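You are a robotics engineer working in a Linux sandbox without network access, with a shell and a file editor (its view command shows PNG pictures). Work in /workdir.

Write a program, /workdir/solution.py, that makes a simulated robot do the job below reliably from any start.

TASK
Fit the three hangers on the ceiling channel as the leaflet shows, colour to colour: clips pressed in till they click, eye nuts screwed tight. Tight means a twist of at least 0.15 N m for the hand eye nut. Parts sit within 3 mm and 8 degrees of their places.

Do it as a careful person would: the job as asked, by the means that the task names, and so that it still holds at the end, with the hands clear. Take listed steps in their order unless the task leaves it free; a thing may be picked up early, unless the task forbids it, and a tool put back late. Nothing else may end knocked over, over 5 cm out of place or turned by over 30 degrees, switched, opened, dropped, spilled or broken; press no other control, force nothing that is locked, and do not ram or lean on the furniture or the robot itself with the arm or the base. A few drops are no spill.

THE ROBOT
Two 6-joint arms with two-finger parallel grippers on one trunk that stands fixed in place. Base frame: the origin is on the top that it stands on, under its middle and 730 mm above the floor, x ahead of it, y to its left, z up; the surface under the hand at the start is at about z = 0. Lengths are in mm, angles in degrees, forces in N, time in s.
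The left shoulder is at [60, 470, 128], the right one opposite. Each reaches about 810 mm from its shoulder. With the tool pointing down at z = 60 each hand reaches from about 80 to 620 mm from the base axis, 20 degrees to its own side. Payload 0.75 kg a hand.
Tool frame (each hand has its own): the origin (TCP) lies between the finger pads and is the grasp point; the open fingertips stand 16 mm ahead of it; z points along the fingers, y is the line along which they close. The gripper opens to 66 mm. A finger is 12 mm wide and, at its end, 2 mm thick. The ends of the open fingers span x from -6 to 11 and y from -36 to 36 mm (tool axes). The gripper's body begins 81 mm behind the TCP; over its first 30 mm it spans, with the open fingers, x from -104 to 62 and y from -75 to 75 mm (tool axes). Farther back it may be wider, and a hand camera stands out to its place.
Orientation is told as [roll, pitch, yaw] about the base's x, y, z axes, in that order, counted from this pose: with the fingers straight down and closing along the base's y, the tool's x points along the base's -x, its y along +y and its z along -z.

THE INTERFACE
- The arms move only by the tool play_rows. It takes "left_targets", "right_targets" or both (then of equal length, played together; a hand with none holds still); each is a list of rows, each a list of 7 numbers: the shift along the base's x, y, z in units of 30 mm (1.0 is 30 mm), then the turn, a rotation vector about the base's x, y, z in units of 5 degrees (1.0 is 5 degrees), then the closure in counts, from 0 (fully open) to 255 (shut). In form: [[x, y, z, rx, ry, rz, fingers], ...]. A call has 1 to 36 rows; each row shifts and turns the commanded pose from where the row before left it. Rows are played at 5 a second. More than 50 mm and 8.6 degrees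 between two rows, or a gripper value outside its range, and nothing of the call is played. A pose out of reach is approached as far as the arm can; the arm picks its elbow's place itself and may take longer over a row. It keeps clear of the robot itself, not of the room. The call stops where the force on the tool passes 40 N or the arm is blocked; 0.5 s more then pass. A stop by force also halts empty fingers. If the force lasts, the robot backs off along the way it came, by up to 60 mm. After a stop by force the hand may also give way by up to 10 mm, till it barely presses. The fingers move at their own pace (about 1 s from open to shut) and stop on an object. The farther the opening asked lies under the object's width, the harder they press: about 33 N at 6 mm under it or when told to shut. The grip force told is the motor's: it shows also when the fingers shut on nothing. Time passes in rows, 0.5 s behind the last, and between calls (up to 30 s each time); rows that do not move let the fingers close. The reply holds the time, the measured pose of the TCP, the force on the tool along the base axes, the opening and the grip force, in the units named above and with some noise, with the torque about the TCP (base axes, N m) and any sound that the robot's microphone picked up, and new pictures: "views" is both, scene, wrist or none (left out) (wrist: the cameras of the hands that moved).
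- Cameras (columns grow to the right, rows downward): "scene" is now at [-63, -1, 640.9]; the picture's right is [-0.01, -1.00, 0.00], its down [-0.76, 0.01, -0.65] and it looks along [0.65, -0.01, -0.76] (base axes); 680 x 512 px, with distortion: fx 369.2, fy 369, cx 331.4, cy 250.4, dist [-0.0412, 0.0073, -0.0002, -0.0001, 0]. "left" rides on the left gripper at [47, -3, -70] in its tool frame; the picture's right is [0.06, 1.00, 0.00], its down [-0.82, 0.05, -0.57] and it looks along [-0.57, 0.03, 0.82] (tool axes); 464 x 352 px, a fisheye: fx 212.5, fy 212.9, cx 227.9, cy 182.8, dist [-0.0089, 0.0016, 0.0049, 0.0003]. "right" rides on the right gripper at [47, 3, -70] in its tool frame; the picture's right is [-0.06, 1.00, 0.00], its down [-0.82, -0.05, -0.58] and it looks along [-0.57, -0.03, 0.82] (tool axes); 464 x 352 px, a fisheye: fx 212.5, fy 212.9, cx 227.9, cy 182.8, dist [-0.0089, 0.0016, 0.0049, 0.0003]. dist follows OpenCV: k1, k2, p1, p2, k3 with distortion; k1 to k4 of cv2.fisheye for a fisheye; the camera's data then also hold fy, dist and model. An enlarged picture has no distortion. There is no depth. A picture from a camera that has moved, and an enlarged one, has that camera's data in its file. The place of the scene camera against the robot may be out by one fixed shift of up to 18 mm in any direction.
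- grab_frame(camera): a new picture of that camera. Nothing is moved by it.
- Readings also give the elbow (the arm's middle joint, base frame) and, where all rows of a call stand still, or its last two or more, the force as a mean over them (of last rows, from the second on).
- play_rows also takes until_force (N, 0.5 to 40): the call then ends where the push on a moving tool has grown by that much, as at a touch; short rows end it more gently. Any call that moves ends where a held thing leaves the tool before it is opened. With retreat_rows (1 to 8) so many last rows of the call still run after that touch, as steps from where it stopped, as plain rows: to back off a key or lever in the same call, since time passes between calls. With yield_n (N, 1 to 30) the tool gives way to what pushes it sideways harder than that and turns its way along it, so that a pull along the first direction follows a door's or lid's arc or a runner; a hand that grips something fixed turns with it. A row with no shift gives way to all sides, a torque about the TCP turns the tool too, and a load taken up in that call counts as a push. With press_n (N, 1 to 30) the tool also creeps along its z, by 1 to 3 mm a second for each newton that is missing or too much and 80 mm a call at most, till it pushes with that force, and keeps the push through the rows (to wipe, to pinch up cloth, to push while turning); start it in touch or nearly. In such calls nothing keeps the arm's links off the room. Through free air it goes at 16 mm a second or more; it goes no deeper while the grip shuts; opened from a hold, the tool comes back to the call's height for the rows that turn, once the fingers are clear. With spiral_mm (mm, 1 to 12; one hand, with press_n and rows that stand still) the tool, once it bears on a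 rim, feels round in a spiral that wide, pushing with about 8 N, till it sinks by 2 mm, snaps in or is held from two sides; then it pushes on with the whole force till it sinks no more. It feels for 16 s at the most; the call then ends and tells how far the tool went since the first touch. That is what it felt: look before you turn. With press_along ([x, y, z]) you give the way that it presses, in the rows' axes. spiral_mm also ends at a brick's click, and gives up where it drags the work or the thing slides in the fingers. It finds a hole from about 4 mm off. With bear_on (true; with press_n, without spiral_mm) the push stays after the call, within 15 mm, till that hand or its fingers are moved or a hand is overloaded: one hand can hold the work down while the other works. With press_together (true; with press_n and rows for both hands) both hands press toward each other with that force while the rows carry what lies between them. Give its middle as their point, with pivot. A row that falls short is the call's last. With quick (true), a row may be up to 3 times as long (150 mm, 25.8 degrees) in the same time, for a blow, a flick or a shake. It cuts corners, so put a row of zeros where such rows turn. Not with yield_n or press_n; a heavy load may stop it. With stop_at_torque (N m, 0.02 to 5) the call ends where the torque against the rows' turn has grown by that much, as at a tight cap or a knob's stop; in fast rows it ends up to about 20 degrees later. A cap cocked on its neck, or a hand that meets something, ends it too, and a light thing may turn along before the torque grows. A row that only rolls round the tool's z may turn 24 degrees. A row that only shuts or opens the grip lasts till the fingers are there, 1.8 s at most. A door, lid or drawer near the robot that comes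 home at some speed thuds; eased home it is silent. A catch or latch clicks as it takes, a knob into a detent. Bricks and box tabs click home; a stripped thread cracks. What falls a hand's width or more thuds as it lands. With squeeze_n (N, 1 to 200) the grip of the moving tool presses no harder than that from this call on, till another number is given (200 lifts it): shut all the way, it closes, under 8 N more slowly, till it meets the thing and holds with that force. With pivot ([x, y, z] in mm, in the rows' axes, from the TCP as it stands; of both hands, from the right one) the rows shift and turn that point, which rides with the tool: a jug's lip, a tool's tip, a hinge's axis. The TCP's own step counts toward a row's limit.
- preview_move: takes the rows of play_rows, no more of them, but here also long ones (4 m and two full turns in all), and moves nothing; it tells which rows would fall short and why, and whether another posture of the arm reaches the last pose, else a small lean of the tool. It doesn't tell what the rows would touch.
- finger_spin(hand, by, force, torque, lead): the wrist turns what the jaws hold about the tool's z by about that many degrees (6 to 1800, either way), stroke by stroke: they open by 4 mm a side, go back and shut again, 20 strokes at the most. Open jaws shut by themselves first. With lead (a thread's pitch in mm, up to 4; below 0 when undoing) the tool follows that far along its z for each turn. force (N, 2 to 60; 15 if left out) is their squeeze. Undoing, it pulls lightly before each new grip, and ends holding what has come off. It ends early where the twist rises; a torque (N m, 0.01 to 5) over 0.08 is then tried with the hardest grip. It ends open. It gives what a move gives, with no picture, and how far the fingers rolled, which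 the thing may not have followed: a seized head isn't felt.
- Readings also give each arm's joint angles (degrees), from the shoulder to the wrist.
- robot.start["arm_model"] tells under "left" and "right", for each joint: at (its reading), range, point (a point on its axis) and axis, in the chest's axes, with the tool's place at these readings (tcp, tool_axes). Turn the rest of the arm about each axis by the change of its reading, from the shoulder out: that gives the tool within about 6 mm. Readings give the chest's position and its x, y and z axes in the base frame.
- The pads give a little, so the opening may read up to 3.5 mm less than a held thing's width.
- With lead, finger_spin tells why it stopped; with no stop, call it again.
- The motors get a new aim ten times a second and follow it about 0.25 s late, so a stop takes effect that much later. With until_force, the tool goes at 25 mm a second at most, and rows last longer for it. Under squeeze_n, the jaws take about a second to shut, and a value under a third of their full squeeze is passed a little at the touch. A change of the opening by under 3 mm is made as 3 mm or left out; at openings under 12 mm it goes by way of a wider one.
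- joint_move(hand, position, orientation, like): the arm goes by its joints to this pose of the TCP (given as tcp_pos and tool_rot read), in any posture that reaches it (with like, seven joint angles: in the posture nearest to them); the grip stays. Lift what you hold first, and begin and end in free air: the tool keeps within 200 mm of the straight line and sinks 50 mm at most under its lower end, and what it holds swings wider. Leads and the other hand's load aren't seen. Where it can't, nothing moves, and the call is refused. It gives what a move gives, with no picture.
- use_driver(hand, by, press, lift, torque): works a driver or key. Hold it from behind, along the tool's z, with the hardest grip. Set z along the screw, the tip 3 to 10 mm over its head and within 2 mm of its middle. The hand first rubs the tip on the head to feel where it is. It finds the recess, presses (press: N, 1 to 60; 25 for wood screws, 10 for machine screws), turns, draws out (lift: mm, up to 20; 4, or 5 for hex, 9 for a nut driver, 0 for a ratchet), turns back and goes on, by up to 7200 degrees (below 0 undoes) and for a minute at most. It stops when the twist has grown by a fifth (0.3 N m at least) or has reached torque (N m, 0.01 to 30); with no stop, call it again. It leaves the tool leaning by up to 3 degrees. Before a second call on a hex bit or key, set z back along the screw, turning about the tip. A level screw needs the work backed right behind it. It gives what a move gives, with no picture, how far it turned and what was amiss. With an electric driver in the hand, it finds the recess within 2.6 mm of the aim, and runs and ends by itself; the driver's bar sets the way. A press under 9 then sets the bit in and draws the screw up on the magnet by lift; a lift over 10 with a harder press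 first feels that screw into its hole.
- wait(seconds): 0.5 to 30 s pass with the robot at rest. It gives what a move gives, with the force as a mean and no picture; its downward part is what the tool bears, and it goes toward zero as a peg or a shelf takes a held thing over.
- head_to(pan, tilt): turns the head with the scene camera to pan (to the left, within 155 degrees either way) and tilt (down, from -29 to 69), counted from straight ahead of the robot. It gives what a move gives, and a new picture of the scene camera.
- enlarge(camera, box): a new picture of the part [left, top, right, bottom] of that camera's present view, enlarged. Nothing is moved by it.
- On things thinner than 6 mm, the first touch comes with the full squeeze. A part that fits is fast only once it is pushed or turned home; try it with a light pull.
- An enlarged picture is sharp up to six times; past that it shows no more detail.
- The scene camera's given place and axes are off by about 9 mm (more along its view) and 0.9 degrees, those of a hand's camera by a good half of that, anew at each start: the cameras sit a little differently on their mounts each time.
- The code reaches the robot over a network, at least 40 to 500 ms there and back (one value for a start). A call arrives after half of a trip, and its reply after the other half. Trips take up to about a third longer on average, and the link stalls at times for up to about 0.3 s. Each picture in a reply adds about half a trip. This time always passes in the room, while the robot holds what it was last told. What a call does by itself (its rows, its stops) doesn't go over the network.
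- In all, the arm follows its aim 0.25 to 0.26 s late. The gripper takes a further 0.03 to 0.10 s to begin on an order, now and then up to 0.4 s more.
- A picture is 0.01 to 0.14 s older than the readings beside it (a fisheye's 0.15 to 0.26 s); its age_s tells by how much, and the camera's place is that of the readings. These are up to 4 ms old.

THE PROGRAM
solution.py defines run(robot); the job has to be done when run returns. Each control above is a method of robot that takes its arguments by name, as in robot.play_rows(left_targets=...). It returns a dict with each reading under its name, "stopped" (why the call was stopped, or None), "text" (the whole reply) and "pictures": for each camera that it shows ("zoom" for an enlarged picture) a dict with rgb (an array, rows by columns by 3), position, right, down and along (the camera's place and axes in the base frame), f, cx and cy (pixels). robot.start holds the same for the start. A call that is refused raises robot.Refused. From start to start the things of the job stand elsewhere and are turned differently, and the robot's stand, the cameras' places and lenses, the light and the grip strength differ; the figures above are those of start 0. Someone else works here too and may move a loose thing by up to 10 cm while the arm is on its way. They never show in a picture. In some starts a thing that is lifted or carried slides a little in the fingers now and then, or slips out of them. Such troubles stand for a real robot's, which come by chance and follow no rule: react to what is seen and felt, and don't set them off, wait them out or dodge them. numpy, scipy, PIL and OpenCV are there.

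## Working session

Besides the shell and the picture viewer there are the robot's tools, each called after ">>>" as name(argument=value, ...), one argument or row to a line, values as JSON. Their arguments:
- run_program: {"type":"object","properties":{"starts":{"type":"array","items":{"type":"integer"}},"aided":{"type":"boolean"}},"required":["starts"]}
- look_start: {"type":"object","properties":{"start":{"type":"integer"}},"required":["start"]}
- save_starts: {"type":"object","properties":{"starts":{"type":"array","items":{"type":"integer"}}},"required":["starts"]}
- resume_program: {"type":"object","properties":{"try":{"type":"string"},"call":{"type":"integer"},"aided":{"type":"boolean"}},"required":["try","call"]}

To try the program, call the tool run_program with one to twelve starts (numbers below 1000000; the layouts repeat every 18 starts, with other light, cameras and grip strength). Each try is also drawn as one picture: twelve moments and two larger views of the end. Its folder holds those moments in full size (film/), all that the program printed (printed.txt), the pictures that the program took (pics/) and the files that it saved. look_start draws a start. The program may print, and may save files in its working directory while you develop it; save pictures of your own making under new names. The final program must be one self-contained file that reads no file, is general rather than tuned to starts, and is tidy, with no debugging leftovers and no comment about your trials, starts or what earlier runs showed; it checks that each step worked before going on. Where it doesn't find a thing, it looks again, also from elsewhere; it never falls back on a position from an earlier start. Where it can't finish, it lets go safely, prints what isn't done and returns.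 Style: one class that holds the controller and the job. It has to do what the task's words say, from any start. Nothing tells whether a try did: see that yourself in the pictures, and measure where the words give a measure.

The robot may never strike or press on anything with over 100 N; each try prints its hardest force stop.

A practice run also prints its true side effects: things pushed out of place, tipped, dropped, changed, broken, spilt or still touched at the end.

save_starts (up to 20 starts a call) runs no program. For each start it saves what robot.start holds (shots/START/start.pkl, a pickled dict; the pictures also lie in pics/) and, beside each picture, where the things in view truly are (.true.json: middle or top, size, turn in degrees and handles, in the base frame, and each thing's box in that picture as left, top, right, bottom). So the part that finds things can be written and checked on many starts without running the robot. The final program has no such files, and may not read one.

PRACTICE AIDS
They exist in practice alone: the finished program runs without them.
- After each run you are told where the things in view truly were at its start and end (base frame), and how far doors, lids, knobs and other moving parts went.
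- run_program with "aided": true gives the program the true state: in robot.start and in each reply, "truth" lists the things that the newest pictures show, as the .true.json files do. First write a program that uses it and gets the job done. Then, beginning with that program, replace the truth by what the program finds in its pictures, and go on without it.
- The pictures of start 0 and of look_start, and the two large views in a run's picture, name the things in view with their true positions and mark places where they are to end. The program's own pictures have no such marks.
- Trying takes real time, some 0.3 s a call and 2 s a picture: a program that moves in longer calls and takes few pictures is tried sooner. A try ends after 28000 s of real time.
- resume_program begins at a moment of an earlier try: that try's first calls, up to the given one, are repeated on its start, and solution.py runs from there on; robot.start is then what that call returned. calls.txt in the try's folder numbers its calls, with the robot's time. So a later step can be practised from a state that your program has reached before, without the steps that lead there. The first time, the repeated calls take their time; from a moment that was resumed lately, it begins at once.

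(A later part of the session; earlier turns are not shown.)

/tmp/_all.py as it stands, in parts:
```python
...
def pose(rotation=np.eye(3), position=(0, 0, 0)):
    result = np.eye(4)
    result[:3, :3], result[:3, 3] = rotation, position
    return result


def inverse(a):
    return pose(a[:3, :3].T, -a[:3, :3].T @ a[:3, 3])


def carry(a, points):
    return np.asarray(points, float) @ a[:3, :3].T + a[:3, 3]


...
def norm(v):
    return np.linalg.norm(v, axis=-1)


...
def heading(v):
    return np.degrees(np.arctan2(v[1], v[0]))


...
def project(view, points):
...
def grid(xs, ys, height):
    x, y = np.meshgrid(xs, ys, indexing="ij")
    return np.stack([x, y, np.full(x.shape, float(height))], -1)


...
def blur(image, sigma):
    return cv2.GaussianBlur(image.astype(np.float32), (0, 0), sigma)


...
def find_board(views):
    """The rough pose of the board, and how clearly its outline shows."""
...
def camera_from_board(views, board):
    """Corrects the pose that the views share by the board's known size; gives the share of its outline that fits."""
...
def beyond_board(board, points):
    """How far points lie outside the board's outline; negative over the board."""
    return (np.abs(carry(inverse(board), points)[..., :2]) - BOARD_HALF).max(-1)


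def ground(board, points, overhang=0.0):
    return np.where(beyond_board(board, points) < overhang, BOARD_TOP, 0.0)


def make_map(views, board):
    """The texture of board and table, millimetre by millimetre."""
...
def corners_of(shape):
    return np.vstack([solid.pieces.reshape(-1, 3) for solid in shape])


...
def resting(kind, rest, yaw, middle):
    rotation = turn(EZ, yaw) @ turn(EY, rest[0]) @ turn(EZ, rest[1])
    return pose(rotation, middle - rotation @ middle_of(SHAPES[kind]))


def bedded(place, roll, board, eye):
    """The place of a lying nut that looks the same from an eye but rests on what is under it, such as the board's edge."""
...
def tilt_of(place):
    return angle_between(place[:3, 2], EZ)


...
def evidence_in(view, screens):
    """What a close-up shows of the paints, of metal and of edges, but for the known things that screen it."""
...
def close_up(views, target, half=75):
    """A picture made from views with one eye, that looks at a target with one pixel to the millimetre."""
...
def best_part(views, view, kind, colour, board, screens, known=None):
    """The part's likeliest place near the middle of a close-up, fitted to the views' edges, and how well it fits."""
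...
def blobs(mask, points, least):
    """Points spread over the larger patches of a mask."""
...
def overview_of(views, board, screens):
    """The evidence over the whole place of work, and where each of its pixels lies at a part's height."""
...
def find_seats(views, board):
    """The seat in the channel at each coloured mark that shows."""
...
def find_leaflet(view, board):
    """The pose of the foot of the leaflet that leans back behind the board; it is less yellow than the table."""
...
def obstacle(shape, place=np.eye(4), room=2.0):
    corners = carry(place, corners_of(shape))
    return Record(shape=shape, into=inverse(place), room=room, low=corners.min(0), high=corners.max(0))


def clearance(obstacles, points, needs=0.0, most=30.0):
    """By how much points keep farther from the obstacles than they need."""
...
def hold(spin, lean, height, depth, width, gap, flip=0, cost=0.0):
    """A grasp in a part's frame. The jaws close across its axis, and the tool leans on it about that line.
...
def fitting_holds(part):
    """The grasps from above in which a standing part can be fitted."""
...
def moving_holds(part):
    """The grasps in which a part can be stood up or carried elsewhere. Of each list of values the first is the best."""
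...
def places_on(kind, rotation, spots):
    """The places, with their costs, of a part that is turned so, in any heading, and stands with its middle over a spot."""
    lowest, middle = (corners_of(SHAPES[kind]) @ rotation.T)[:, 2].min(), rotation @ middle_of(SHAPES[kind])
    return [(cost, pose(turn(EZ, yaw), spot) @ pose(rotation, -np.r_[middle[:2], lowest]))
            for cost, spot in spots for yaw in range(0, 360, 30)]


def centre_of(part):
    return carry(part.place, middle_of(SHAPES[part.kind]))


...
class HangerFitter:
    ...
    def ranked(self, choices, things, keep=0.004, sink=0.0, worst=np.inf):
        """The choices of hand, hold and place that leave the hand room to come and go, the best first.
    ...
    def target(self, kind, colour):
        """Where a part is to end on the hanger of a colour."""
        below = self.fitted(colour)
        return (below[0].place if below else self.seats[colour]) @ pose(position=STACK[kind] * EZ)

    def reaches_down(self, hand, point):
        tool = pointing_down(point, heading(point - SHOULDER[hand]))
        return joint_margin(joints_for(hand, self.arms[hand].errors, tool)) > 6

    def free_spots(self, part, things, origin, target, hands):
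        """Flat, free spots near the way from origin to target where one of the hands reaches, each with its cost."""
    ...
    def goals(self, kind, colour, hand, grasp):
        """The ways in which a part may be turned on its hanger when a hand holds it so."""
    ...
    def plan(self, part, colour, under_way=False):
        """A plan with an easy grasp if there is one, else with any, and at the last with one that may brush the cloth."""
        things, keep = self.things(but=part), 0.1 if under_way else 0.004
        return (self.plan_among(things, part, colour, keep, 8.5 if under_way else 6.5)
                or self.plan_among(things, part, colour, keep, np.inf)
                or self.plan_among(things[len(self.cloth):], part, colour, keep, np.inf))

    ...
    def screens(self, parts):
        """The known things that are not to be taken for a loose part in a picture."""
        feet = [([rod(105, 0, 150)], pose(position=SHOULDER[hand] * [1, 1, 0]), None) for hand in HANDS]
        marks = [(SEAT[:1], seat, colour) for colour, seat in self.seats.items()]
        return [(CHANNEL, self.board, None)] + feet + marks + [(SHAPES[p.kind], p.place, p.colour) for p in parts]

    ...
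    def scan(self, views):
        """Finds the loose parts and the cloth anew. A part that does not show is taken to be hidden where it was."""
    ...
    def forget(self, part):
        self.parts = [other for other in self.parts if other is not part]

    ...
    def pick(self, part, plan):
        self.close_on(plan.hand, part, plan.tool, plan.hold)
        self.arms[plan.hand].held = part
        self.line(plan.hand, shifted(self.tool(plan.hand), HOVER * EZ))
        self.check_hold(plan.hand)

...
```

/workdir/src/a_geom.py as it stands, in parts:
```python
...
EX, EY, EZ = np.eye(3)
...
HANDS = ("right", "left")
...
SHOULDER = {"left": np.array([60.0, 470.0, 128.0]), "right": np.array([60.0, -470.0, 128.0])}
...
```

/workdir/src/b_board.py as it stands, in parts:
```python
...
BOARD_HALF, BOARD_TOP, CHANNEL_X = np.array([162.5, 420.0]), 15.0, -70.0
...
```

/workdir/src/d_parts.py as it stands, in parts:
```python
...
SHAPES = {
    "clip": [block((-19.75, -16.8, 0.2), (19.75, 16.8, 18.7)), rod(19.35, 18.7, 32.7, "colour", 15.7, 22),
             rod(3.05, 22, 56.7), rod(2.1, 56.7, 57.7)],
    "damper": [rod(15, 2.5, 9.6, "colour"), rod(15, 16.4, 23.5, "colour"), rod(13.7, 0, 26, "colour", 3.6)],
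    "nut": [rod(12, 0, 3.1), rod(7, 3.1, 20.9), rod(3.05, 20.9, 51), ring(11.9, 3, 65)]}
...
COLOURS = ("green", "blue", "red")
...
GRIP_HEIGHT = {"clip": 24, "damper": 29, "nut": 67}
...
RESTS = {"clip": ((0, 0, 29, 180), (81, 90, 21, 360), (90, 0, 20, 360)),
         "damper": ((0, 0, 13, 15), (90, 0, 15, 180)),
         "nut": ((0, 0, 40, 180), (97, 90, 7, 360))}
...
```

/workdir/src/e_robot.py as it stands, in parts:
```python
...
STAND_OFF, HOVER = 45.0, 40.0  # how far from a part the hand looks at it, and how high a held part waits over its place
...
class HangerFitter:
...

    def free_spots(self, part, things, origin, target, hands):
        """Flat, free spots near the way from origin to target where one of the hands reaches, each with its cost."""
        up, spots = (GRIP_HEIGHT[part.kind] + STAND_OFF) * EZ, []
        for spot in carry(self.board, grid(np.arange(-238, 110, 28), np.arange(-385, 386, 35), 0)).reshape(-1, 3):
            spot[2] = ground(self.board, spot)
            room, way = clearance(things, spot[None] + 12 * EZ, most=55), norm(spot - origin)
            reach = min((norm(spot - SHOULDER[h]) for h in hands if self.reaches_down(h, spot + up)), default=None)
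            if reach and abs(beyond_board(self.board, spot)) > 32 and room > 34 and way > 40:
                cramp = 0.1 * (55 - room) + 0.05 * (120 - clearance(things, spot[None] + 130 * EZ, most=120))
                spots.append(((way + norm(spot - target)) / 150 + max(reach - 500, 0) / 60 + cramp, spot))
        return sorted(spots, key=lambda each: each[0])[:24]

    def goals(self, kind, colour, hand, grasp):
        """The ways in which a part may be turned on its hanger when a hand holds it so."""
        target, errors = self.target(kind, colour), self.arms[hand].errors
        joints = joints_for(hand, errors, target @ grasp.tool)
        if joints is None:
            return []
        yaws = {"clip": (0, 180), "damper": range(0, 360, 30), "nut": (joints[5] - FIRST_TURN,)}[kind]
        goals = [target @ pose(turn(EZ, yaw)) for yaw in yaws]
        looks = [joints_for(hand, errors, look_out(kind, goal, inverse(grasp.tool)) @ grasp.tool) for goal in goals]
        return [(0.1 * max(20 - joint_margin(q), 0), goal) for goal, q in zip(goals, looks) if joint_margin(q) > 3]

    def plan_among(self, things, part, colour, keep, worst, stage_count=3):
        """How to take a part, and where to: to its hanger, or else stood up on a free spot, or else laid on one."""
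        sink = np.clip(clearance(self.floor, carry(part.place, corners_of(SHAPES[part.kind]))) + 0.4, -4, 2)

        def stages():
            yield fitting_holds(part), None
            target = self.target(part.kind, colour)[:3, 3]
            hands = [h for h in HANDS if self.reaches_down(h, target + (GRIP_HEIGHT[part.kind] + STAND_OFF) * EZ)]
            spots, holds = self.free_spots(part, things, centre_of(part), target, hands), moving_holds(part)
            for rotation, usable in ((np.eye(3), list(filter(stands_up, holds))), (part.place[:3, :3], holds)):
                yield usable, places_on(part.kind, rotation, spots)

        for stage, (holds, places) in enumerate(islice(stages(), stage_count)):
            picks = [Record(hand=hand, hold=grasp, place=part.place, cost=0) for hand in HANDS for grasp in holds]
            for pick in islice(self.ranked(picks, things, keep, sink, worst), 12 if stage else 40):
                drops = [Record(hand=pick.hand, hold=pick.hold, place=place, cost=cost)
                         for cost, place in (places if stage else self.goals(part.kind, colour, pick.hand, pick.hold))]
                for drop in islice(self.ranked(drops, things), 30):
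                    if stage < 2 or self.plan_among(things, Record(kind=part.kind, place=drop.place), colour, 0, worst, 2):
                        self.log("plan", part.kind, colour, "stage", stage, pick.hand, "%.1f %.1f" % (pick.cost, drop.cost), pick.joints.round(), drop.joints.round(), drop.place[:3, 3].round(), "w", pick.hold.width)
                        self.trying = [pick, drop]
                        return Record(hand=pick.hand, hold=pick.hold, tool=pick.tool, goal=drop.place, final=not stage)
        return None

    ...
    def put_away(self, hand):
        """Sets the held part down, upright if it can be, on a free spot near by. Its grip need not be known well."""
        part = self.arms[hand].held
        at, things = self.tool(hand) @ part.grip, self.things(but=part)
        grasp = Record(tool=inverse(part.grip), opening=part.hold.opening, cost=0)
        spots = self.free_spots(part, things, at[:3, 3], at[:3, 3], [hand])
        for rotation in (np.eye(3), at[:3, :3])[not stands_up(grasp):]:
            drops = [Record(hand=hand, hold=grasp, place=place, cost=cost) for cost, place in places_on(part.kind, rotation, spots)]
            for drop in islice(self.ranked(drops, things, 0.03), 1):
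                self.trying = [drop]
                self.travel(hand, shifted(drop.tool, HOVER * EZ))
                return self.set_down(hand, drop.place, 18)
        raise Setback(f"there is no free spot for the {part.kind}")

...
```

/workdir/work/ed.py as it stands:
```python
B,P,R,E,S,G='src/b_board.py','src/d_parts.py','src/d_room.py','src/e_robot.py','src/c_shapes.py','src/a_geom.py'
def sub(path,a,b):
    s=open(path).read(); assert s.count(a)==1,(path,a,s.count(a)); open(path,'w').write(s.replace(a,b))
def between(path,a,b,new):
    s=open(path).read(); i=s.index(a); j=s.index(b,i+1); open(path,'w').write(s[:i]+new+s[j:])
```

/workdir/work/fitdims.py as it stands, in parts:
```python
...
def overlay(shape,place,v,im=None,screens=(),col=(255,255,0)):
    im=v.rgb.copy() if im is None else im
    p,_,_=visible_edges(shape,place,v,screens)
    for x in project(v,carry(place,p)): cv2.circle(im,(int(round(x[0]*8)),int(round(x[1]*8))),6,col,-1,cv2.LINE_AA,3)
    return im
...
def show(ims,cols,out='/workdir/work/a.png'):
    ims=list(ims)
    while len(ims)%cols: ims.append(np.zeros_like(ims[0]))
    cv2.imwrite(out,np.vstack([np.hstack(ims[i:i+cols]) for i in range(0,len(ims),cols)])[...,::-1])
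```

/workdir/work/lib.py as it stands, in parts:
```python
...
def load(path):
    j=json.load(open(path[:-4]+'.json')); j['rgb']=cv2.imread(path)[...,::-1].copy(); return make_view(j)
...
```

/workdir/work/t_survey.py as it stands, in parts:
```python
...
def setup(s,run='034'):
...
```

```bash
cd /workdir; ls runs/035_start0 | grep -v "^o[0-9]"; ls runs/035_start0/film; ls runs/035_start0/pics | tail -8; cat work/fitdims.py | head -60
```

```text
calls.txt
film
film.png
log.txt
pics
printed.txt
solution.py
00_0s.png
01_66s.png
02_106s.png
03_179s.png
04_253s.png
05_351s.png
06_495s.png
07_688s.png
08_993s.png
09_1161s.png
10_1359s.png
11_1544s.png
808_zoom.json
808_zoom.png
809_zoom.json
809_zoom.png
810_zoom.json
810_zoom.png
811_zoom.json
811_zoom.png
import sys; sys.path.insert(0,'/workdir/work'); from lib import *
def overlay(shape,place,v,im=None,screens=(),col=(255,255,0)):
    im=v.rgb.copy() if im is None else im
    p,_,_=visible_edges(shape,place,v,screens)
    for x in project(v,carry(place,p)): cv2.circle(im,(int(round(x[0]*8)),int(round(x[1]*8))),6,col,-1,cv2.LINE_AA,3)
    return im
def fitdims(make,dims,items,free=None,reaches=(4,3,2,1.2,0.8,0.6,0.5),cam=True):
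    """items: list of (place, [views]); fits dims, places and small camera corrections"""
    dims=np.array(dims,float); places=[p for p,_ in items]; d0=dims.copy()
    VV=[v for _,vs in items for v in vs]; base=[v.pose for v in VV]; camx=np.zeros((len(VV),6))
    for it,reach in enumerate(reaches):
        obs=[]
        for k,(_,vs) in enumerate(items):
            for v in vs:
                sh=make(dims); eye=carry(inverse(places[k]),v.pose[:3,3])
                allp=np.concatenate([p for s in sh for p,t in edges_of(s,eye)])
                p,t,_=visible_edges(sh,places[k],v)
                idx=np.array([np.abs(allp-q).sum(1).argmin() for q in p])
                px,n,st,sc=find_edges(v,carry(places[k],p),t@places[k][:3,:3].T,reach)
                J=[]
                for j in range(len(dims)):
                    for eps in (1e-5,-1e-5):
                        d=dims.copy(); d[j]+=eps
                        a2=np.concatenate([p2 for s in make(d) for p2,t2 in edges_of(s,eye)])
                        if len(a2)==len(allp): break
                    J.append((a2[idx]-p)/eps if len(a2)==len(allp) else 0*p)
                obs.append((k,[i for i,w in enumerate(VV) if w is v][0],p,np.array(J),px,n,np.minimum(st/0.04,1)/sc))
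        nd=len(dims); npl=len(places)
        def res(x):
            out=[]
            for k,vi,p,J,px,n,w in obs:
                v=VV[vi]; v.pose=nudged(base[vi],x[nd+6*npl+6*vi:][:6])
                q=carry(nudged(places[k],x[nd+6*k:nd+6*k+6]),p+np.tensordot(x[:nd],J,1))
                e=((project(v,q)-px)*n).sum(1)*w; out.append(np.sign(e)*np.sqrt(np.log1p((e*4/reach)**2))*reach/4)
            sig=(0.02 if it<2 else 3)*(np.ones(nd) if free is None else np.array(free)+1e-4)
            return np.concatenate(out+[(dims+x[:nd]-d0)/sig*0.3,(x[nd+6*npl:].reshape(-1,6)/([.6,.6,.4,.25,.25,.15] if cam else 1e-3)).ravel()*0.3])
        x=least_squares(res,np.r_[np.zeros(nd+6*npl),camx.ravel()],max_nfev=25).x
        r=res(x); dims=dims+x[:nd]; places=[nudged(p,x[nd+6*k:nd+6*k+6]) for k,p in enumerate(places)]; camx=x[nd+6*npl:].reshape(-1,6)
    print('dims',dims,'med',np.median(np.abs(r))); print(camx)
    for p in places: print('place',p[:3,3],'axis',p[:3,2],'x',p[:3,0])
    return dims,places
def data():
    D=pickle.load(open('/workdir/runs/007_start0/data.pkl','rb')); V={}
    for n,v,*_ in D['views']: V.setdefault(n,[]).append(unpack(v))
    return D,V
def show(ims,cols,out='/workdir/work/a.png'):
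    ims=list(ims)
    while len(ims)%cols: ims.append(np.zeros_like(ims[0]))
    cv2.imwrite(out,np.vstack([np.hstack(ims[i:i+cols]) for i in range(0,len(ims),cols)])[...,::-1])
```

```bash
cd /workdir; cat > work/lg.sh <<'EOF'
#!/bin/bash
# usage: lg.sh RUN [extra exclude]
f=/workdir/runs/$1/log.txt; [ -f $f ] || f=$(ls /workdir/runs/$1*/log.txt)
grep -v "travel\|sight\| press \| hop ${2:+\|$2}" $f | sed 's/  */ /g;s/\[ /[/g' | cut -c1-${W:-170}
EOF
for s in 0 13; do echo "=== $s"; W=260 bash work/lg.sh 035_start$s "twist\|attempt\|height\|down\|hanger\|grip\|closed" | awk '!seen[substr($0,13,60)]++' | tail -42; done
```

```text
=== 0
 415 831.6 inspect nut [-0.08 0.07 -0.07] tilt 97.3 fit 0.56 edges 0.58 o032
 415 831.6 plan nut green stage 1 right 3.7 4.8 [55. -14. 157. 58. 24. 90.] [110. 24. 126. -60. 81. 153.] [134. -155. 0.] w 6 
 415 831.6 plan nut green stage 2 right 3.6 6.5 [38. -12. 145. 2. 48. -27.] [71. -4. 139. 2. 45. -25.] [130. -186. 13.] w 6 
 426 854.0 STOPPED stopped in row 11 (right hand): the held thing left the tool; the commanded pose is now the measured one [0.0, 0.2, 0.5] [-0.04, -0.01, 0.01] 
 426 854.0 SETBACK nut green the nut has slipped out of the fingers 
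 435 862.7 scan nut None [344. -337.] 94 0.68; nut None [379. -427.] 94 0.55; nut None [134. -210.] 98 0.52; @1049
 435 862.7 plan nut blue stage 1 right 3.0 2.9 [65. -2. 155. 131. 20. 34.] [42. 12. 137. 58. 71. -147.] [107. -191. 0.] w 6 
 435 862.7 plan nut blue stage 2 right 4.2 5.7 [74. 7. 126. -2. 60. -10.] [76. 15. 114. -1. 65. -8.] [134. -116. 14.] w 6 
 440 890.9 inspect nut [-0.13 -0.04 -0.56] tilt 98.4 fit 0.50 edges 0.56 o033
 440 890.9 plan nut blue stage 1 right 3.0 2.9 [65. -3. 155. 132. 20. 33.] [42. 12. 137. 58. 71. -147.] [107. -191. 0.] w 6 
 440 890.9 plan nut blue stage 2 right 4.2 5.7 [74. 7. 127. -2. 60. -9.] [76. 15. 114. -1. 65. -8.] [134. -116. 14.] w 6 
 459 919.2 plan nut blue stage 1 right 3.8 3.5 [65. -3. 156. 130. 19. 35.] [42. 11. 137. 58. 71. -146.] [107. -191. 0.] w 6 
 465 932.4 inspect nut [0.56 0.32 -0.39] tilt 97.7 fit 0.56 edges 0.72 o035
 465 932.4 plan nut blue stage 1 right 3.7 3.3 [65. -3. 156. 132. 19. 34.] [54. 6. 146. 96. 49. -144.] [105. -121. 0.] w 6 
 477 961.5 STOPPED stopped in row 18 (right hand): the held thing left the tool; the commanded pose is now the measured one [-1.0, -1.4, -0.6] [-0.03, -0.01, -0.02] 
 477 961.5 SETBACK nut blue the nut has slipped out of the fingers 
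 486 969.7 scan nut None [344. -337.] 94 0.68; nut None [162. -82.] 99 0.59; nut None [379. -427.] 94 0.54; @1151
 486 969.7 plan nut red stage 1 right 0.6 2.4 [41. -1. 141. -51. 38. -71.] [2. 22. 119. 76. 67. -135.] [417. -253. 15.] w 6 
 492 1002.9 inspect nut [0.28 -0.26 -1.51] tilt 96.7 fit 0.62 edges 0.75 o036
 492 1002.9 plan nut red stage 1 right 2.4 4.2 [38. -2. 140. -43. 37. -81.] [0. 26. 116. 77. 74. -139.] [417. -253. 15.] w 6 
 509 1033.7 plan nut red stage 0 right 0.0 2.1 [29. 15. 98. 2. 68. -148.] [50. 0. 108. 2. 72. -160.] [275. -192. 66.] w 6 
 514 1042.3 inspect nut [-0.26 -0.81 1.25] tilt 0.1 fit 0.64 edges 0.68 o038
 514 1042.3 plan nut red stage 0 right 0.0 2.1 [29. 15. 98. 2. 67. -138.] [50. 0. 108. 2. 72. -160.] [275. -192. 66.] w 6 
 588 1184.2 STOPPED stopped in row 6 (right hand): the torque grew by the amount asked; the commanded pose is now the measured one [0.4, 1.8, 0.5] [-0.04, -0.01, -0.12] 
 596 1194.1 tight 
 601 1199.7 nut [-0.14 0.73 0.52 -0.1 -0.04 4.26] 0.74 [0.5 0.51 0.52 0.56 0.55 0.74 0.64 0.58 0.51 0.52 0.51 0.49] o041
 601 1199.7 DONE nut red @1466
 601 1199.7 plan nut green stage 1 right 0.9 4.0 [23. 12. 122. -34. 62. -49.] [33. 34. 96. -43. 97. 144.] [420. -393. 15.] w 6 
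 608 1214.7 inspect nut [-0.16 0.26 -0.79] tilt 95.2 fit 0.56 edges 0.60 o042
 608 1214.7 plan nut green stage 1 right 1.9 4.4 [24. 12. 122. -34. 64. -48.] [-7. 21. 120. 52. 85. -146.] [334. -325. 15.] w 6 
 626 1246.0 plan nut green stage 0 right 0.0 2.1 [25. -3. 122. 2. 61. -2.] [65. 38. 50. 2. 92. -160.] [268. 27. 65.] w 6 
 631 1255.3 inspect nut [-0.33 -0.13 1.08] tilt 0.4 fit 0.63 edges 0.66 o044
 631 1255.3 plan nut green stage 0 right 0.0 2.1 [24. -3. 123. 2. 61. 9.] [65. 38. 50. 2. 92. -160.] [268. 27. 65.] w 6 
 720 1426.0 nut [-0.69 0.88 0.67 -0. -0.13 9.34] 0.7 [0.5 0.51 0.53 0.54 0.56 0.62 0.7 0.56 0.54 0.53 0.51 0.48] o047
 720 1426.0 DONE nut green @1751
 720 1426.0 SETBACK nut blue no nut is to be seen where a hand can take it 
 728 1436.1 scan nut None [162. -82.] 99 0.59; @1786
 735 1460.9 scan nut None [162. -82.] 99 0.58; @1822
 742 1482.8 scan nut None [162. -82.] 99 0.59; @1859
 749 1504.7 scan nut None [162. -82.] 99 0.59; @1894
 756 1526.8 scan nut None [162. -82.] 99 0.59; @1926
 757 1544.0 WALL 1935 cpu 303 rss 447 {'joint_move': (8, 6), 'play_rows': (575, 1411), 'head_to': (1, 2), 'enlarge': (125, 97), 'grab_frame': (48, 35)} 
=== 13
 36 96.9 plan clip green stage 1 left 1.5 2.1 [-70. 45. 64. 2. 108. 3.] [-79. 33. 92. 30. 93. -145.] [213. 159. 15.] w 40 
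 45 116.1 STOPPED stopped in row 7 (left hand): the held thing left the tool; the commanded pose is now the measured one [0.6, -1.0, -1.5] [-0.04, 0.02, 0.01] 
 45 116.1 SETBACK clip green the clip has slipped out of the fingers 
 54 125.1 scan damper blue [347. -113.] 85 0.71; damper red [410. 63.] 0 0.70; damper green [482. -16.] 0 0.70; clip red [373. 198.] 78 0.66; clip blue [349. 327.] 80 0.66; clip green [198. 78.] 82 0.60; nut None [439. -416.] 94 0.58; nut None [175. -140.] 103
 54 125.1 plan clip blue stage 1 left 0.0 4.8 [-22. 27. 98. -9. 90. -16.] [-50. 34. 91. -56. 33. 88.] [353. -16. 15.] w 40 
 59 154.7 inspect clip [0.57 0.1 -0.51] tilt 80.5 fit 0.67 edges 0.72 o002
 59 154.7 plan clip blue stage 1 left 0.0 4.8 [-22. 27. 98. -9. 90. -15.] [-50. 34. 91. -56. 33. 88.] [353. -16. 15.] w 40 
 77 192.3 plan clip blue stage 0 right 0.0 0.0 [57. 43. 60. 0. 77. -33.] [61. 23. 95. 0. 62. 61.] [269. -87. 16.] w 40 
 97 254.6 inspect clip [-2.16 -0.69 1.15] tilt 0.0 fit 0.79 edges 0.90 o004
 97 254.6 plan clip blue stage 0 right 0.0 0.0 [56. 42. 61. -0. 76. -34.] [60. 23. 96. -0. 61. -119.] [269. -87. 16.] w 40 
 118 295.0 clicked 18 [0.11 -0.15 1.32 0.02 -0.07 0.28] 
 122 301.5 DONE clip blue @379
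 122 301.5 plan clip red stage 1 left 0.0 4.1 [-31. 15. 117. -46. 36. -89.] [-77. 46. 71. -48. 40. 80.] [101. -156. -0.] w 40 
 129 321.1 inspect clip [-0.07 -0.24 -0.23] tilt 80.8 fit 0.65 edges 0.66 o007
 129 321.1 plan clip red stage 1 left 0.0 4.1 [-30. 15. 117. -50. 37. -85.] [-77. 46. 71. -48. 40. 79.] [101. -156. -0.] w 40 
 147 360.2 plan clip red stage 0 right 0.0 0.0 [81. 5. 126. -0. 48. 21.] [51. 8. 118. -0. 53. 51.] [269. -197. 16.] w 40 
 154 378.0 inspect clip [0.16 -0.38 -0.3 ] tilt 0.1 fit 0.71 edges 0.83 o009
 181 429.9 clicked 25 [0.25 -0.25 1.59 0.05 -0.02 -0.02] 
 185 436.1 DONE clip red @512
 185 436.1 plan clip green stage 1 right 0.6 2.7 [69. 35. 80. 28. 45. 122.] [74. 38. 91. 75. 35. -105.] [101. 124. -0.] w 40 
 190 444.5 inspect clip [0.69 -0.31 -0.66] tilt 81.5 fit 0.68 edges 0.69 o012
 190 444.5 plan clip green stage 1 right 0.6 2.7 [69. 35. 81. 26. 43. 124.] [74. 38. 91. 75. 35. -105.] [101. 124. -0.] w 40 
 210 488.4 plan clip green stage 0 left 0.0 0.0 [-82. 12. 116. 2. 52. -19.] [-65. 36. 74. 2. 71. -62.] [269. 24. 16.] w 40 
 217 505.9 inspect clip [0.79 -0.93 -0.26] tilt 0.1 fit 0.76 edges 0.90 o014
 217 505.9 plan clip green stage 0 left 0.0 0.0 [-82. 13. 115. 2. 53. -19.] [-65. 36. 74. 2. 71. -62.] [269. 24. 16.] w 40 
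 242 553.6 clicked 25 [0.26 0.94 1.15 -0.09 0.14 -0.07] 
 246 559.7 DONE clip green @632
 254 568.0 scan damper green [482. -16.] 0 0.70; damper blue [348. -113.] 0 0.69; damper red [410. 63.] 0 0.66; nut None [439. -416.] 94 0.60; nut None [175. -140.] 104 0.50; nut None [330. -505.] 85 0.46; @659
 254 568.0 plan damper green stage 1 right 1.0 5.2 [50. 50. 50. -14. 64. -137.] [78. 54. 42. -7. 64. -161.] [213. 159. 15.] w 30 
 261 600.4 inspect damper [-0.41 -0.6 0.9 ] tilt 1.0 fit 0.70 edges 0.63 o017
 261 600.4 plan damper green stage 1 right 0.9 5.2 [50. 49. 52. -13. 63. -138.] [78. 54. 42. -7. 64. -160.] [213. 159. 15.] w 30 
 279 633.9 plan damper green stage 0 left 0.0 1.2 [-63. 10. 114. 2. 56. 20.] [-65. 34. 72. 2. 75. 18.] [269. 24. 40.] w 30 
 286 654.5 inspect damper [0.49 1.73 0.67] tilt 0.3 fit 0.81 edges 0.83 o019
 313 703.2 DONE damper green @786
 313 703.2 plan damper blue stage 0 right 0.0 1.1 [50. 26. 89. -1. 63. -9.] [60. 21. 93. 0. 66. 0.] [269. -87. 40.] w 30 
 319 717.8 inspect damper [-0.49 0.41 1.82] tilt 0.4 fit 0.70 edges 0.60 o023
 319 717.8 plan damper blue stage 0 right 0.0 1.1 [50. 26. 89. -1. 64. -9.] [60. 21. 93. 0. 66. 0.] [269. -87. 40.] w 30 
 350 777.1 DONE damper blue @873
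 350 777.1 SETBACK damper red no damper is to be seen where a hand can take it 
 358 786.9 scan damper red [410. 63.] 0 0.66; nut None [439. -416.] 94 0.59; nut None [175. -140.] 104 0.51; nut None [505. 13.] 104 0.42; @898
 386 865.7 scan damper red [410. 63.] 0 0.67; nut None [439. -416.] 94 0.60; nut None [175. -140.] 104 0.51; nut None [330. -505.] 85 0.44; @1024
 394 904.7 WALL 1062 cpu 184 rss 453 {'joint_move': (3, 2), 'play_rows': (271, 692), 'head_to': (1, 2), 'enlarge': (86, 78), 'grab_frame': (33, 29)} 
```

```bash
cd /workdir; cat > work/t_cov.py <<'EOF'
import sys; sys.path.insert(0,'/workdir/work'); from t_survey import *
def world(s,level):
    f,views=setup(s); f.scan(views); loose=f.parts; f.parts=[]
    for k in list(SHAPES)[:level]:
        for c in COLOURS:
            f.parts.append(Record(kind=k,colour=None if k=='nut' else c,on=None,place=f.target(k,c),tight=True)); f.parts[-1].on=c
    f.lines=[]; f.log=lambda *a: f.lines.append(a)
    return f,loose
def chain(f,p,c):
    out=[]; start=p.place; f.parts.append(p)
    for i in range(5):
        pl=f.plan(p,c)
        if pl is None: out.append('FAIL'); break
        a=f.lines[-1]; out.append(f"{a[4]}{a[5][0]}[{a[6]}]w{pl.hold.width}({a[9][0]:.0f},{a[9][1]:.0f})"); p.place=pl.goal
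        if pl.final: break
    f.forget(p); p.place=start
    return out
if __name__=='__main__':
    f,loose=world(13,2)
    f.parts=[p for p in f.parts if not (p.kind=='damper' and p.on=='red')]
    print(f.board[:3,3],heading(f.board[:3,0]))
    p=[p for p in loose if p.kind=='damper' and p.colour=='red'][0]
    print(centre_of(p)); t0=time.time(); print(chain(f,p,'red'),time.time()-t0)
    things=f.things(but=p)
    for h in HANDS:
        picks=[Record(hand=h,hold=g,place=p.place,cost=0) for g in fitting_holds(p)+moving_holds(p)]
        r=list(f.ranked(picks,things)); print(h,len(r),[round(x.cost,1) for x in r[:30]])
    t=f.target('damper','red')[:3,3]
    print([(round(c,1),s.round()) for c,s in f.free_spots(p,things,centre_of(p),t,['right'])])
EOF
python3 work/t_cov.py
```

```text
[339. -86.   0.] 0.0
[410.14  62.79  28.08]
['1l[0.0 3.9]w30(129,-86)', '0r[0.0 1.1]w30(269,-197)'] 0.42604947090148926
right 20 [np.float64(1.3), np.float64(1.3), np.float64(1.4), np.float64(1.8), np.float64(1.6), np.float64(1.6), np.float64(1.6), np.float64(1.6), np.float64(2.0), np.float64(2.9), np.float64(2.3), np.float64(2.9), np.float64(3.0), np.float64(3.4), np.float64(3.2), np.float64(3.2), np.float64(3.2), np.float64(3.2), np.float64(3.6), np.float64(3.9)]
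left 124 [0.0, 0.0, 0.0, 0.0, 0.0, 0.0, 0.0, 0.0, 0.0, 0.0, 0.0, 0.0, 0.0, 0.0, 0.0, 0.0, 0.0, 0.0, 0.0, 0.0, 0.0, 0.0, 0.0, 0.0, 0.0, 0.0, 0.0, 0.0, 0.0, 0.0]
[(np.float64(2.4), array([ 409., -121.,   15.])), (np.float64(2.4), array([ 409., -156.,   15.])), (np.float64(2.7), array([ 409., -191.,   15.])), (np.float64(2.8), array([409., -86.,  15.])), (np.float64(2.9), array([ 409., -226.,   15.])), (np.float64(3.1), array([409., -51.,  15.])), (np.float64(3.2), array([ 409., -261.,   15.])), (np.float64(3.3), array([ 129., -121.,    0.])), (np.float64(3.4), array([ 381., -121.,   15.])), (np.float64(3.4), array([ 129., -156.,    0.])), (np.float64(3.4), array([ 381., -156.,   15.])), (np.float64(3.4), array([ 437., -156.,   15.])), (np.float64(3.5), array([409., -16.,  15.])), (np.float64(3.5), array([ 437., -191.,   15.])), (np.float64(3.6), array([ 129., -191.,    0.])), (np.float64(3.6), array([381., -86.,  15.])), (np.float64(3.6), array([129., -86.,   0.])), (np.float64(3.6), array([ 437., -121.,   15.])), (np.float64(3.7), array([ 381., -261.,   15.])), (np.float64(3.7), array([ 325., -331.,   15.])), (np.float64(3.7), array([ 129., -226.,    0.])), (np.float64(3.7), array([ 101., -156.,    0.])), (np.float64(3.7), array([ 353., -156.,   15.])), (np.float64(3.8), array([ 381., -191.,   15.]))]
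```

```bash
cd /workdir; cp -r src work/src_old4; python3 - <<'EOF'
import sys; sys.path.insert(0,'work')
from ed import *
between(E,'    def free_spots(','    def goals(','''    def free_spots(self, part, things, hand, target, takers):
        """Flat, free spots, each with its cost, where a hand may leave a part on its way to a target for one of the takers."""
        origin, up, spots = centre_of(part), (GRIP_HEIGHT[part.kind] + STAND_OFF) * EZ, []
        for spot in carry(self.board, grid(np.arange(-238, 110, 28), np.arange(-385, 386, 35), 0)).reshape(-1, 3):
            spot[2] = ground(self.board, spot)
            stretch, way = norm(spot - SHOULDER[hand]), norm(spot - origin)
            if stretch > 680 or way < 40 or abs(beyond_board(self.board, spot)) <= 32:
                continue
            room = clearance(things, spot[None] + 12 * EZ, most=55)
            reach = min((norm(spot - SHOULDER[h]) for h in takers if self.reaches_down(h, spot + up)), default=None)
            if reach and room > 34:
                cramp = 0.1 * (55 - room) + 0.05 * (120 - clearance(things, spot[None] + 130 * EZ, most=120))
                strain = max(reach - 500, 0) / 60 + max(stretch - 600, 0) / 60
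                spots.append(((way + norm(spot - target)) / 150 + strain + cramp, spot))
        return sorted(spots, key=lambda each: each[0])[:24]

''')
sub(E,'''            spots, holds = self.free_spots(part, things, centre_of(part), target, hands), moving_holds(part)
            for rotation, usable in ((np.eye(3), list(filter(stands_up, holds))), (part.place[:3, :3], holds)):
                yield usable, places_on(part.kind, rotation, spots)
''','''            spots, holds = {h: self.free_spots(part, things, h, target, hands) for h in HANDS}, moving_holds(part)
            for rotation, usable in ((np.eye(3), list(filter(stands_up, holds))), (part.place[:3, :3], holds)):
                yield usable, {h: places_on(part.kind, rotation, spots[h]) for h in HANDS}
''')
sub(E,'''                drops = [Record(hand=pick.hand, hold=pick.hold, place=place, cost=cost)
                         for cost, place in (places if stage else self.goals(part.kind, colour, pick.hand, pick.hold))]
''','''                ends = places[pick.hand] if stage else self.goals(part.kind, colour, pick.hand, pick.hold)
                drops = [Record(hand=pick.hand, hold=pick.hold, place=place, cost=cost) for cost, place in ends]
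''')
sub(E,'''        spots = self.free_spots(part, things, at[:3, 3], at[:3, 3], [hand])
''','''        spots = self.free_spots(Record(kind=part.kind, place=at), things, hand, at[:3, 3], [hand])
''')
EOF
cat > work/t_cov2.py <<'EOF'
import sys; sys.path.insert(0,'/workdir/work'); from t_cov import *
def sample_part(f,kind,rng,mode):
    hard=f.fixtures+[obstacle(SHAPES[p.kind],p.place,0) for p in f.parts]
    while True:
        rest=RESTS[kind][rng.integers(len(RESTS[kind]))] if kind!='nut' else RESTS[kind][1]
        if mode=='edge': xy=(rng.uniform(-215,-150),rng.uniform(-300,300))
        elif mode=='chan': xy=(CHANNEL_X+rng.choice([-1,1])*rng.uniform(30,65),rng.uniform(-220,220))
        elif mode=='side': xy=(rng.uniform(-160,150),rng.choice([-1,1])*rng.uniform(400,470))
        else: xy=(rng.uniform(-260,150),rng.uniform(-420,420))
        m=carry(f.board,np.r_[xy,0]); g=ground(f.board,m); m[2]=g+rest[2]
        pl=resting(kind,rest,rng.uniform(0,360),m)
        if kind=='nut': pl=bedded(pl,90,f.board,m+1e5*EZ)
        pts=carry(pl,corners_of(SHAPES[kind]))
        if kind!='nut' and (pts[:,2]-ground(f.board,pts)).min()<-1.5: continue
        if kind=='nut' and ((pts[:,2]-ground(f.board,pts)).min()<-3 or abs(tilt_of(pl)-95)>16): continue
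        if clearance(hard,pts)<-2: continue
        return Record(kind=kind,colour=None,on=None,place=pl,views=[]),xy
if __name__=='__main__':
    kind=sys.argv[1]; n=int(sys.argv[2]); rng=np.random.default_rng(1)
    level=list(SHAPES).index(kind)+1
    for mode in sys.argv[3:]:
        bad=[]; t00=time.time(); worst=0
        for i in range(n):
            if i%(n//2)==0: F,_=world((13,15)[i//(n//2)%2],level); allp=F.parts
            c=COLOURS[rng.integers(3)]; F.parts=[p for p in allp if not(p.kind==kind and p.on==c)]
            p,xy=sample_part(F,kind,rng,mode); t0=time.time(); out=chain(F,p,c); worst=max(worst,time.time()-t0)
            if 'FAIL' in out or len(out)>4: bad.append('%d,%d yaw%d tilt%d z%d %s %s'%(*xy,heading(p.place[:3,2]),tilt_of(p.place),centre_of(p)[2],c[0],' '.join(out)))
        print(kind,mode,'fail',len(bad),'of',n,'%.0fs worst %.1f'%(time.time()-t00,worst)); print('   '+'\n   '.join(bad[:14]),flush=True)
EOF
(OMP_NUM_THREADS=1 python3 work/t_cov2.py nut 50 any edge chan side > work/o1.txt 2>&1 &
OMP_NUM_THREADS=1 python3 work/t_cov2.py clip 40 any edge chan > work/o2.txt 2>&1; OMP_NUM_THREADS=1 python3 work/t_cov2.py damper 40 any edge chan >> work/o2.txt 2>&1; wait); cat work/o1.txt work/o2.txt
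```

```text
nut any fail 1 of 50 80s worst 2.4
   135,-82 yaw106 tilt96 z22 g FAIL
nut edge fail 0 of 50 87s worst 3.7
   
nut chan fail 3 of 50 150s worst 7.0
   -29,5 yaw93 tilt96 z22 b FAIL
   -112,-92 yaw-100 tilt96 z22 r FAIL
   -108,-94 yaw-93 tilt96 z22 r FAIL
nut side fail 1 of 50 78s worst 2.6
   140,438 yaw166 tilt96 z7 r FAIL
clip any fail 2 of 40 61s worst 2.7
   135,-82 yaw106 tilt90 z35 r FAIL
   139,105 yaw-110 tilt81 z36 r FAIL
clip edge fail 0 of 40 60s worst 1.4
   
clip chan fail 1 of 40 64s worst 1.7
   -21,131 yaw-39 tilt81 z36 b FAIL
damper any fail 2 of 40 65s worst 2.5
   148,-215 yaw92 tilt90 z30 b FAIL
   135,-82 yaw106 tilt90 z30 r FAIL
damper edge fail 0 of 40 66s worst 1.6
   
damper chan fail 2 of 40 66s worst 1.8
   -30,93 yaw78 tilt90 z30 g FAIL
   -28,83 yaw78 tilt90 z30 r FAIL
```

```bash
cd /workdir; W=330 bash work/lg.sh 035_start15 "twist\|attempt\|height\|down\|hanger\|grip\|closed\|plan\|clicked" | sed 's/damper [a-z]* \[[^;]*;//g;s/clip [a-z]* \[[^;]*;//g' | tail -44 | cut -c1-170; tail -12 runs/035_start15/calls.txt | cut -c1-160; cat work/lib.py
```

```text
 132 275.2 inspect clip [-0.02 0.33 0.05] tilt 81.2 fit 0.64 edges 0.65 o010
 172 381.3 inspect clip [-2.03 -1.06 2.52] tilt 0.2 fit 0.78 edges 0.91 o012
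 199 424.9 DONE clip red @511
 208 436.7 scan    nut None [180. -137.] 103 0.62; nut None [389. -342.] 96 0.57; nut None [527. 353.] 103 0.37; @542
 214 468.3 inspect damper [0.49 -0.28 -0.04] tilt 0.6 fit 0.66 edges 0.52 o015
 242 517.2 DONE damper green @616
 248 531.1 inspect damper [-0.68 -0.01 0.91] tilt 0.3 fit 0.72 edges 0.67 o019
 274 573.8 DONE damper blue @678
 279 580.5 inspect damper [-0.67 0.31 0.94] tilt 0.4 fit 0.72 edges 0.70 o023
 310 635.4 DONE damper red @747
 318 642.9 scan nut None [180. -137.] 96 0.58; nut None [389. -342.] 96 0.56; nut None [527. 353.] 103 0.37; @777
 323 673.8 inspect nut [-2.21 1.8 1.63] tilt 93.2 fit 0.48 edges 0.50 o027
 347 718.2 inspect nut [-0.37 -0.62 -2.87] tilt 96.9 fit 0.67 edges 0.83 o029
 374 774.0 inspect nut [1.05 0.62 -0.35] tilt 0.1 fit 0.55 edges 0.66 o031
 448 923.5 STOPPED stopped in row 6 (left hand): the torque grew by the amount asked; the commanded pose is now the measured one [0.9, -0.9, 1.1] [-0.01, 0.05, -0.07] 
 455 932.9 tight 
 460 938.5 nut [1.52 -0.02 0.92 0.33 0.13 5.04] 0.68 [0.47 0.5 0.5 0.51 0.52 0.68 0.62 0.55 0.53 0.49 0.51 0.47] o034
 460 938.5 DONE nut green @1119
 467 954.8 inspect nut [-1.14 0.61 1.1 ] tilt 97.3 fit 0.56 edges 0.62 o035
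 491 999.0 inspect nut [1.23 0.07 1.91] tilt 0.2 fit 0.63 edges 0.72 o037
 496 1005.0 inspect nut [0.19 0.12 0.59] tilt 0.2 fit 0.64 edges 0.71 o038
 575 1171.0 STOPPED stopped in row 6 (right hand): the torque grew by the amount asked; the commanded pose is now the measured one [0.2, 1.7, -0.8] [-0.05, -0.04, -0.04] 
 582 1180.8 tight 
 587 1186.8 nut [-0.57 0.23 0.86 -0.1 -0.09 2.56] 0.8 [0.49 0.51 0.54 0.6 0.56 0.8 0.8 0.59 0.58 0.56 0.49 0.5 ] o041
 587 1186.8 DONE nut blue @1446
 594 1204.2 inspect nut [-0.31 -0.2 0.07] tilt 104.1 fit 0.31 edges 0.33 o042
 594 1204.2 SETBACK nut red the nut is no longer where it was seen 
 602 1215.8 scan nut None [527. 353.] 103 0.37; @1488
 607 1241.9 inspect nut [1.05 5.37 -1.41] tilt 86.5 fit 0.32 edges 0.32 o043
 607 1241.9 SETBACK nut red the nut is no longer where it was seen 
 615 1251.4 scan nut None [527. 353.] 103 0.36; @1563
 620 1281.4 inspect nut [-0.81 -0.6 0.75] tilt 102.5 fit 0.31 edges 0.32 o044
 620 1281.4 SETBACK nut red the nut is no longer where it was seen 
 628 1293.0 scan nut None [527. 355.] 101 0.34; @1615
 633 1320.1 inspect nut [1.47 4.03 -2. ] tilt 85.9 fit 0.31 edges 0.31 o045
 633 1320.1 SETBACK nut red the nut is no longer where it was seen 
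 641 1329.5 scan nut None [527. 353.] 103 0.37; @1688
 646 1358.4 inspect nut [0.06 0.06 -0.06] tilt 103.6 fit 0.30 edges 0.31 o046
 646 1358.4 SETBACK nut red the nut is no longer where it was seen 
 654 1369.0 scan nut None [527. 353.] 103 0.36; @1770
 659 1398.3 inspect nut [-0.25 -0.18 0.14] tilt 102.8 fit 0.31 edges 0.31 o047
 659 1398.3 SETBACK nut red the nut is no longer where it was seen 
 667 1409.0 scan nut None [527. 353.] 104 0.37; @1848
 668 1430.0 WALL 1857 cpu 234 rss 446 {'joint_move': (4, 3), 'play_rows': (508, 1412), 'head_to': (1, 2), 'enlarge': (107, 93), 'grab_frame': (48, 38)} 
657 1398.3 s play_rows
658 1398.5 s grab_frame
659 1399.4 s enlarge
660 1402.8 s play_rows
661 1409.0 s play_rows
662 1409.3 s enlarge
663 1409.6 s enlarge
664 1410.0 s enlarge
665 1410.3 s enlarge
666 1410.6 s enlarge
667 1411.0 s enlarge
668 1430.0 s play_rows
import glob, pickle, json, time
_src=''.join(open(f).read() for f in sorted(glob.glob('/workdir/src/*.py')))
open('/tmp/_all.py','w').write(_src)
exec(compile(_src,'/tmp/_all.py','exec'))
np.set_printoptions(precision=2,suppress=True,linewidth=220)
def load(path):
    j=json.load(open(path[:-4]+'.json')); j['rgb']=cv2.imread(path)[...,::-1].copy(); return make_view(j)
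def pack(v): return dict(vars(v),smooth=None)
def unpack(d):
    v=Record(**d); v.smooth=cv2.GaussianBlur(v.rgb.astype(np.float32),(0,0),0.9); return v
```

View /workdir/runs/035_start15/film.png

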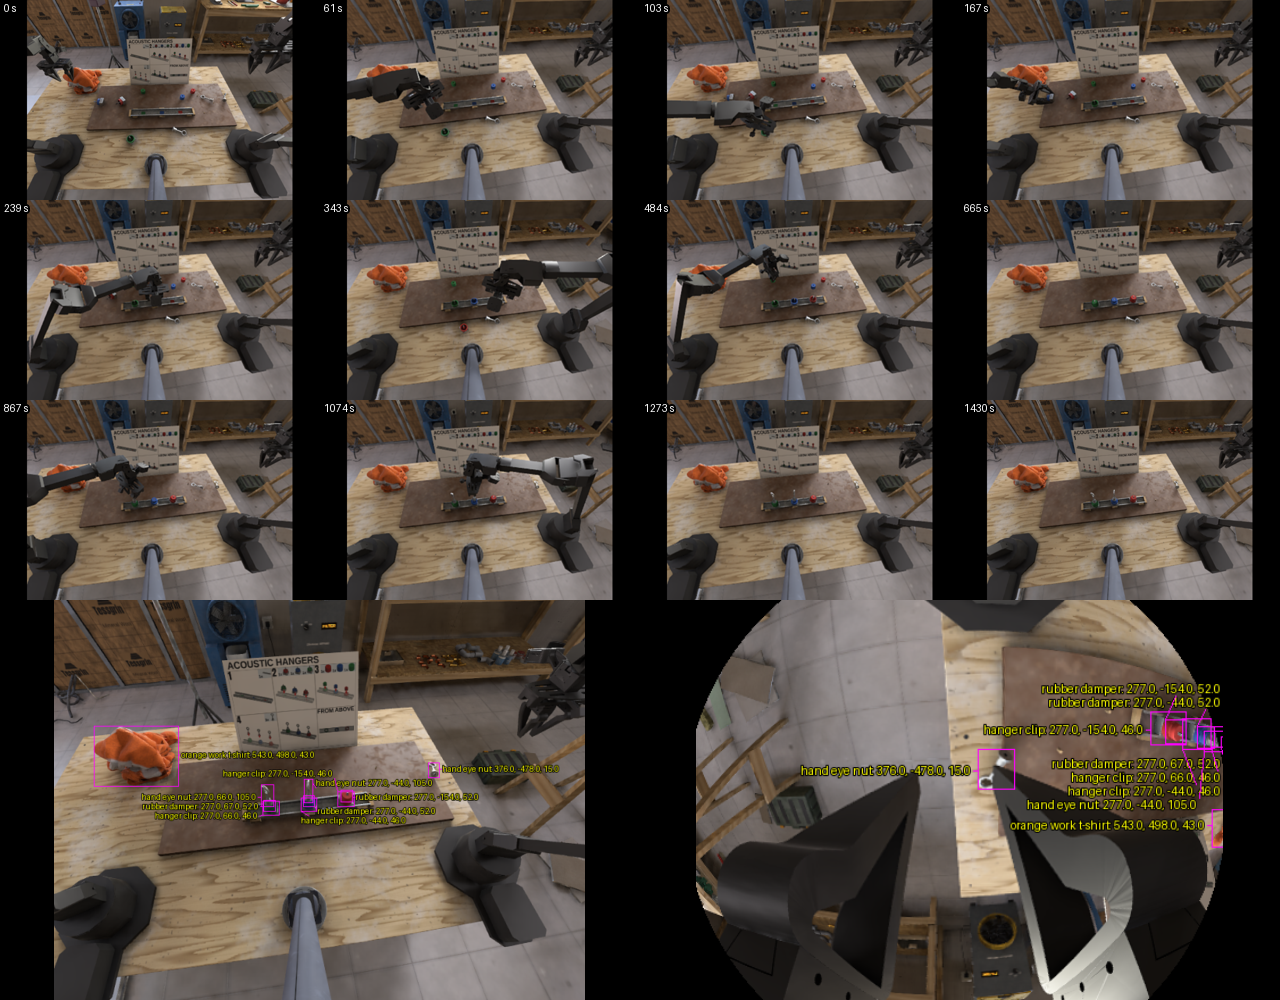

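```bash
cd /workdir; ls runs/035_start15/pics/*zoom.png | tail -7; cat > work/t_15.py <<'EOF'
import sys; sys.path.insert(0,'/workdir/work'); from t_survey import *
def last_scan(run,n=6,upto=None):
    fs=sorted(glob.glob(f'/workdir/runs/{run}/pics/*zoom.png'),key=lambda p:int(p.split('/')[-1].split('_')[0]))
    sc=sorted(glob.glob(f'/workdir/runs/{run}/pics/*scene.png'),key=lambda p:int(p.split('/')[-1].split('_')[0]))[-1]
    scene=load(sc); allv=[]
    for p in fs:
        j=json.load(open(p[:-4]+'.json'))
        if norm(np.array(j['position'])-scene.told[:3,3])<5: allv.append(p)
    first=[load(p) for p in allv[:n]]; board,_=find_board([scene])
    for v in first: v.pose=scene.pose
    print('share',camera_from_board(first,board)); scene.pose=first[0].pose
    st=pickle.load(open(f'/workdir/shots/0/start.pkl','rb')); f=HangerFitter(Record(start=st))
    f.scene=scene; f.board=board; f.seats=find_seats(first,board); f.chart=make_map(first,board)
    f.floor.append(obstacle(BOARD, board, 0.4)); f.fixtures += [obstacle(CHANNEL, board), obstacle(PEGS, board, 1.5), obstacle(LEAFLET, find_leaflet(scene, board), 4)]
    views=[load(p) for p in allv[-n:]]
    for v in views: v.pose=scene.pose
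    return f,views
if __name__=='__main__':
    f,views=last_scan('035_start15'); board=f.board; print(board[:3,3])
    ov,ev,at=overview_of(views,board,f.screens([]))
    m=np.minimum(blur(ev["metal"], 1), 3 * blur(norm(ev["edges"]), 3) - 1)
    seeds=blobs(m>0.2,at,200); print(np.round(seeds))
    p=carry(board@inverse(pose(position=(347.5,-43,0))),(376,-478,15)); print(p)
    v=close_up(views,p); e=evidence_in(v,f.screens([])); part=best_part(views,v,'nut',None,board,f.screens([])); print(part.fit,part.share,part.edges,centre_of(part),tilt_of(part.place))
    g=lambda a:np.dstack([np.clip(a*127+127,0,255)]*3).astype(np.uint8)
    x,y=project(ov,p).astype(int)
    cr=lambda a:cv2.copyMakeBorder(a,75,76,75,76,0)[y:y+151,x:x+151]
    v.rgb=v.smooth.astype(np.uint8)
    show([cv2.resize(i,(302,302)) for i in (overlay(SHAPES['nut'],part.place,v),g(e['metal']),cr(g(m)),cr(g(ov.seen*1.0)))],4)
EOF
python3 work/t_15.py
```

```text
runs/035_start15/pics/715_zoom.png
runs/035_start15/pics/718_zoom.png
runs/035_start15/pics/719_zoom.png
runs/035_start15/pics/720_zoom.png
runs/035_start15/pics/721_zoom.png
runs/035_start15/pics/722_zoom.png
runs/035_start15/pics/723_zoom.png
share 0.9645776566757494
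[363. -47.   0.]
[[ 686.  541.   28.]
 [ 704.  587.   28.]
 [ 673.  472.   28.]
 [ 517.  234.   28.]
 [ 645.  414.   28.]
 [ 663.  463.   28.]
 [ 584.  397.   28.]
 [ 643.  361.   28.]
 [ 516.  329.   28.]
 [ 512.  380.   28.]
 [ 445. -521.   28.]
 [ 515. -113.   28.]
 [ 515.  -18.   28.]
 [ 517.   64.   28.]
 [ 380. -474.   28.]
 [ 535.  553.   28.]
 [ 564.  592.   28.]
 [ 490.  455.   28.]
 [ 513.  504.   28.]
 [ 361.  -54.   28.]
 [ 438.  486.   28.]
 [ 355.   75.   28.]
 [ 184. -361.   28.]
 [ 184. -121.   28.]
 [ 185.   86.   28.]
 [  84. -345.   28.]
 [ 167.  412.   28.]
 [ 109.  350.   28.]
 [  51.   -8.   28.]
 [  33.   -0.   28.]]
[ 391.5 -482.    15. ]
0.3190781312968702 0.23345365877675428 0.4047026 [ 402.81 -490.6     7.81] 97.10687864390385
```

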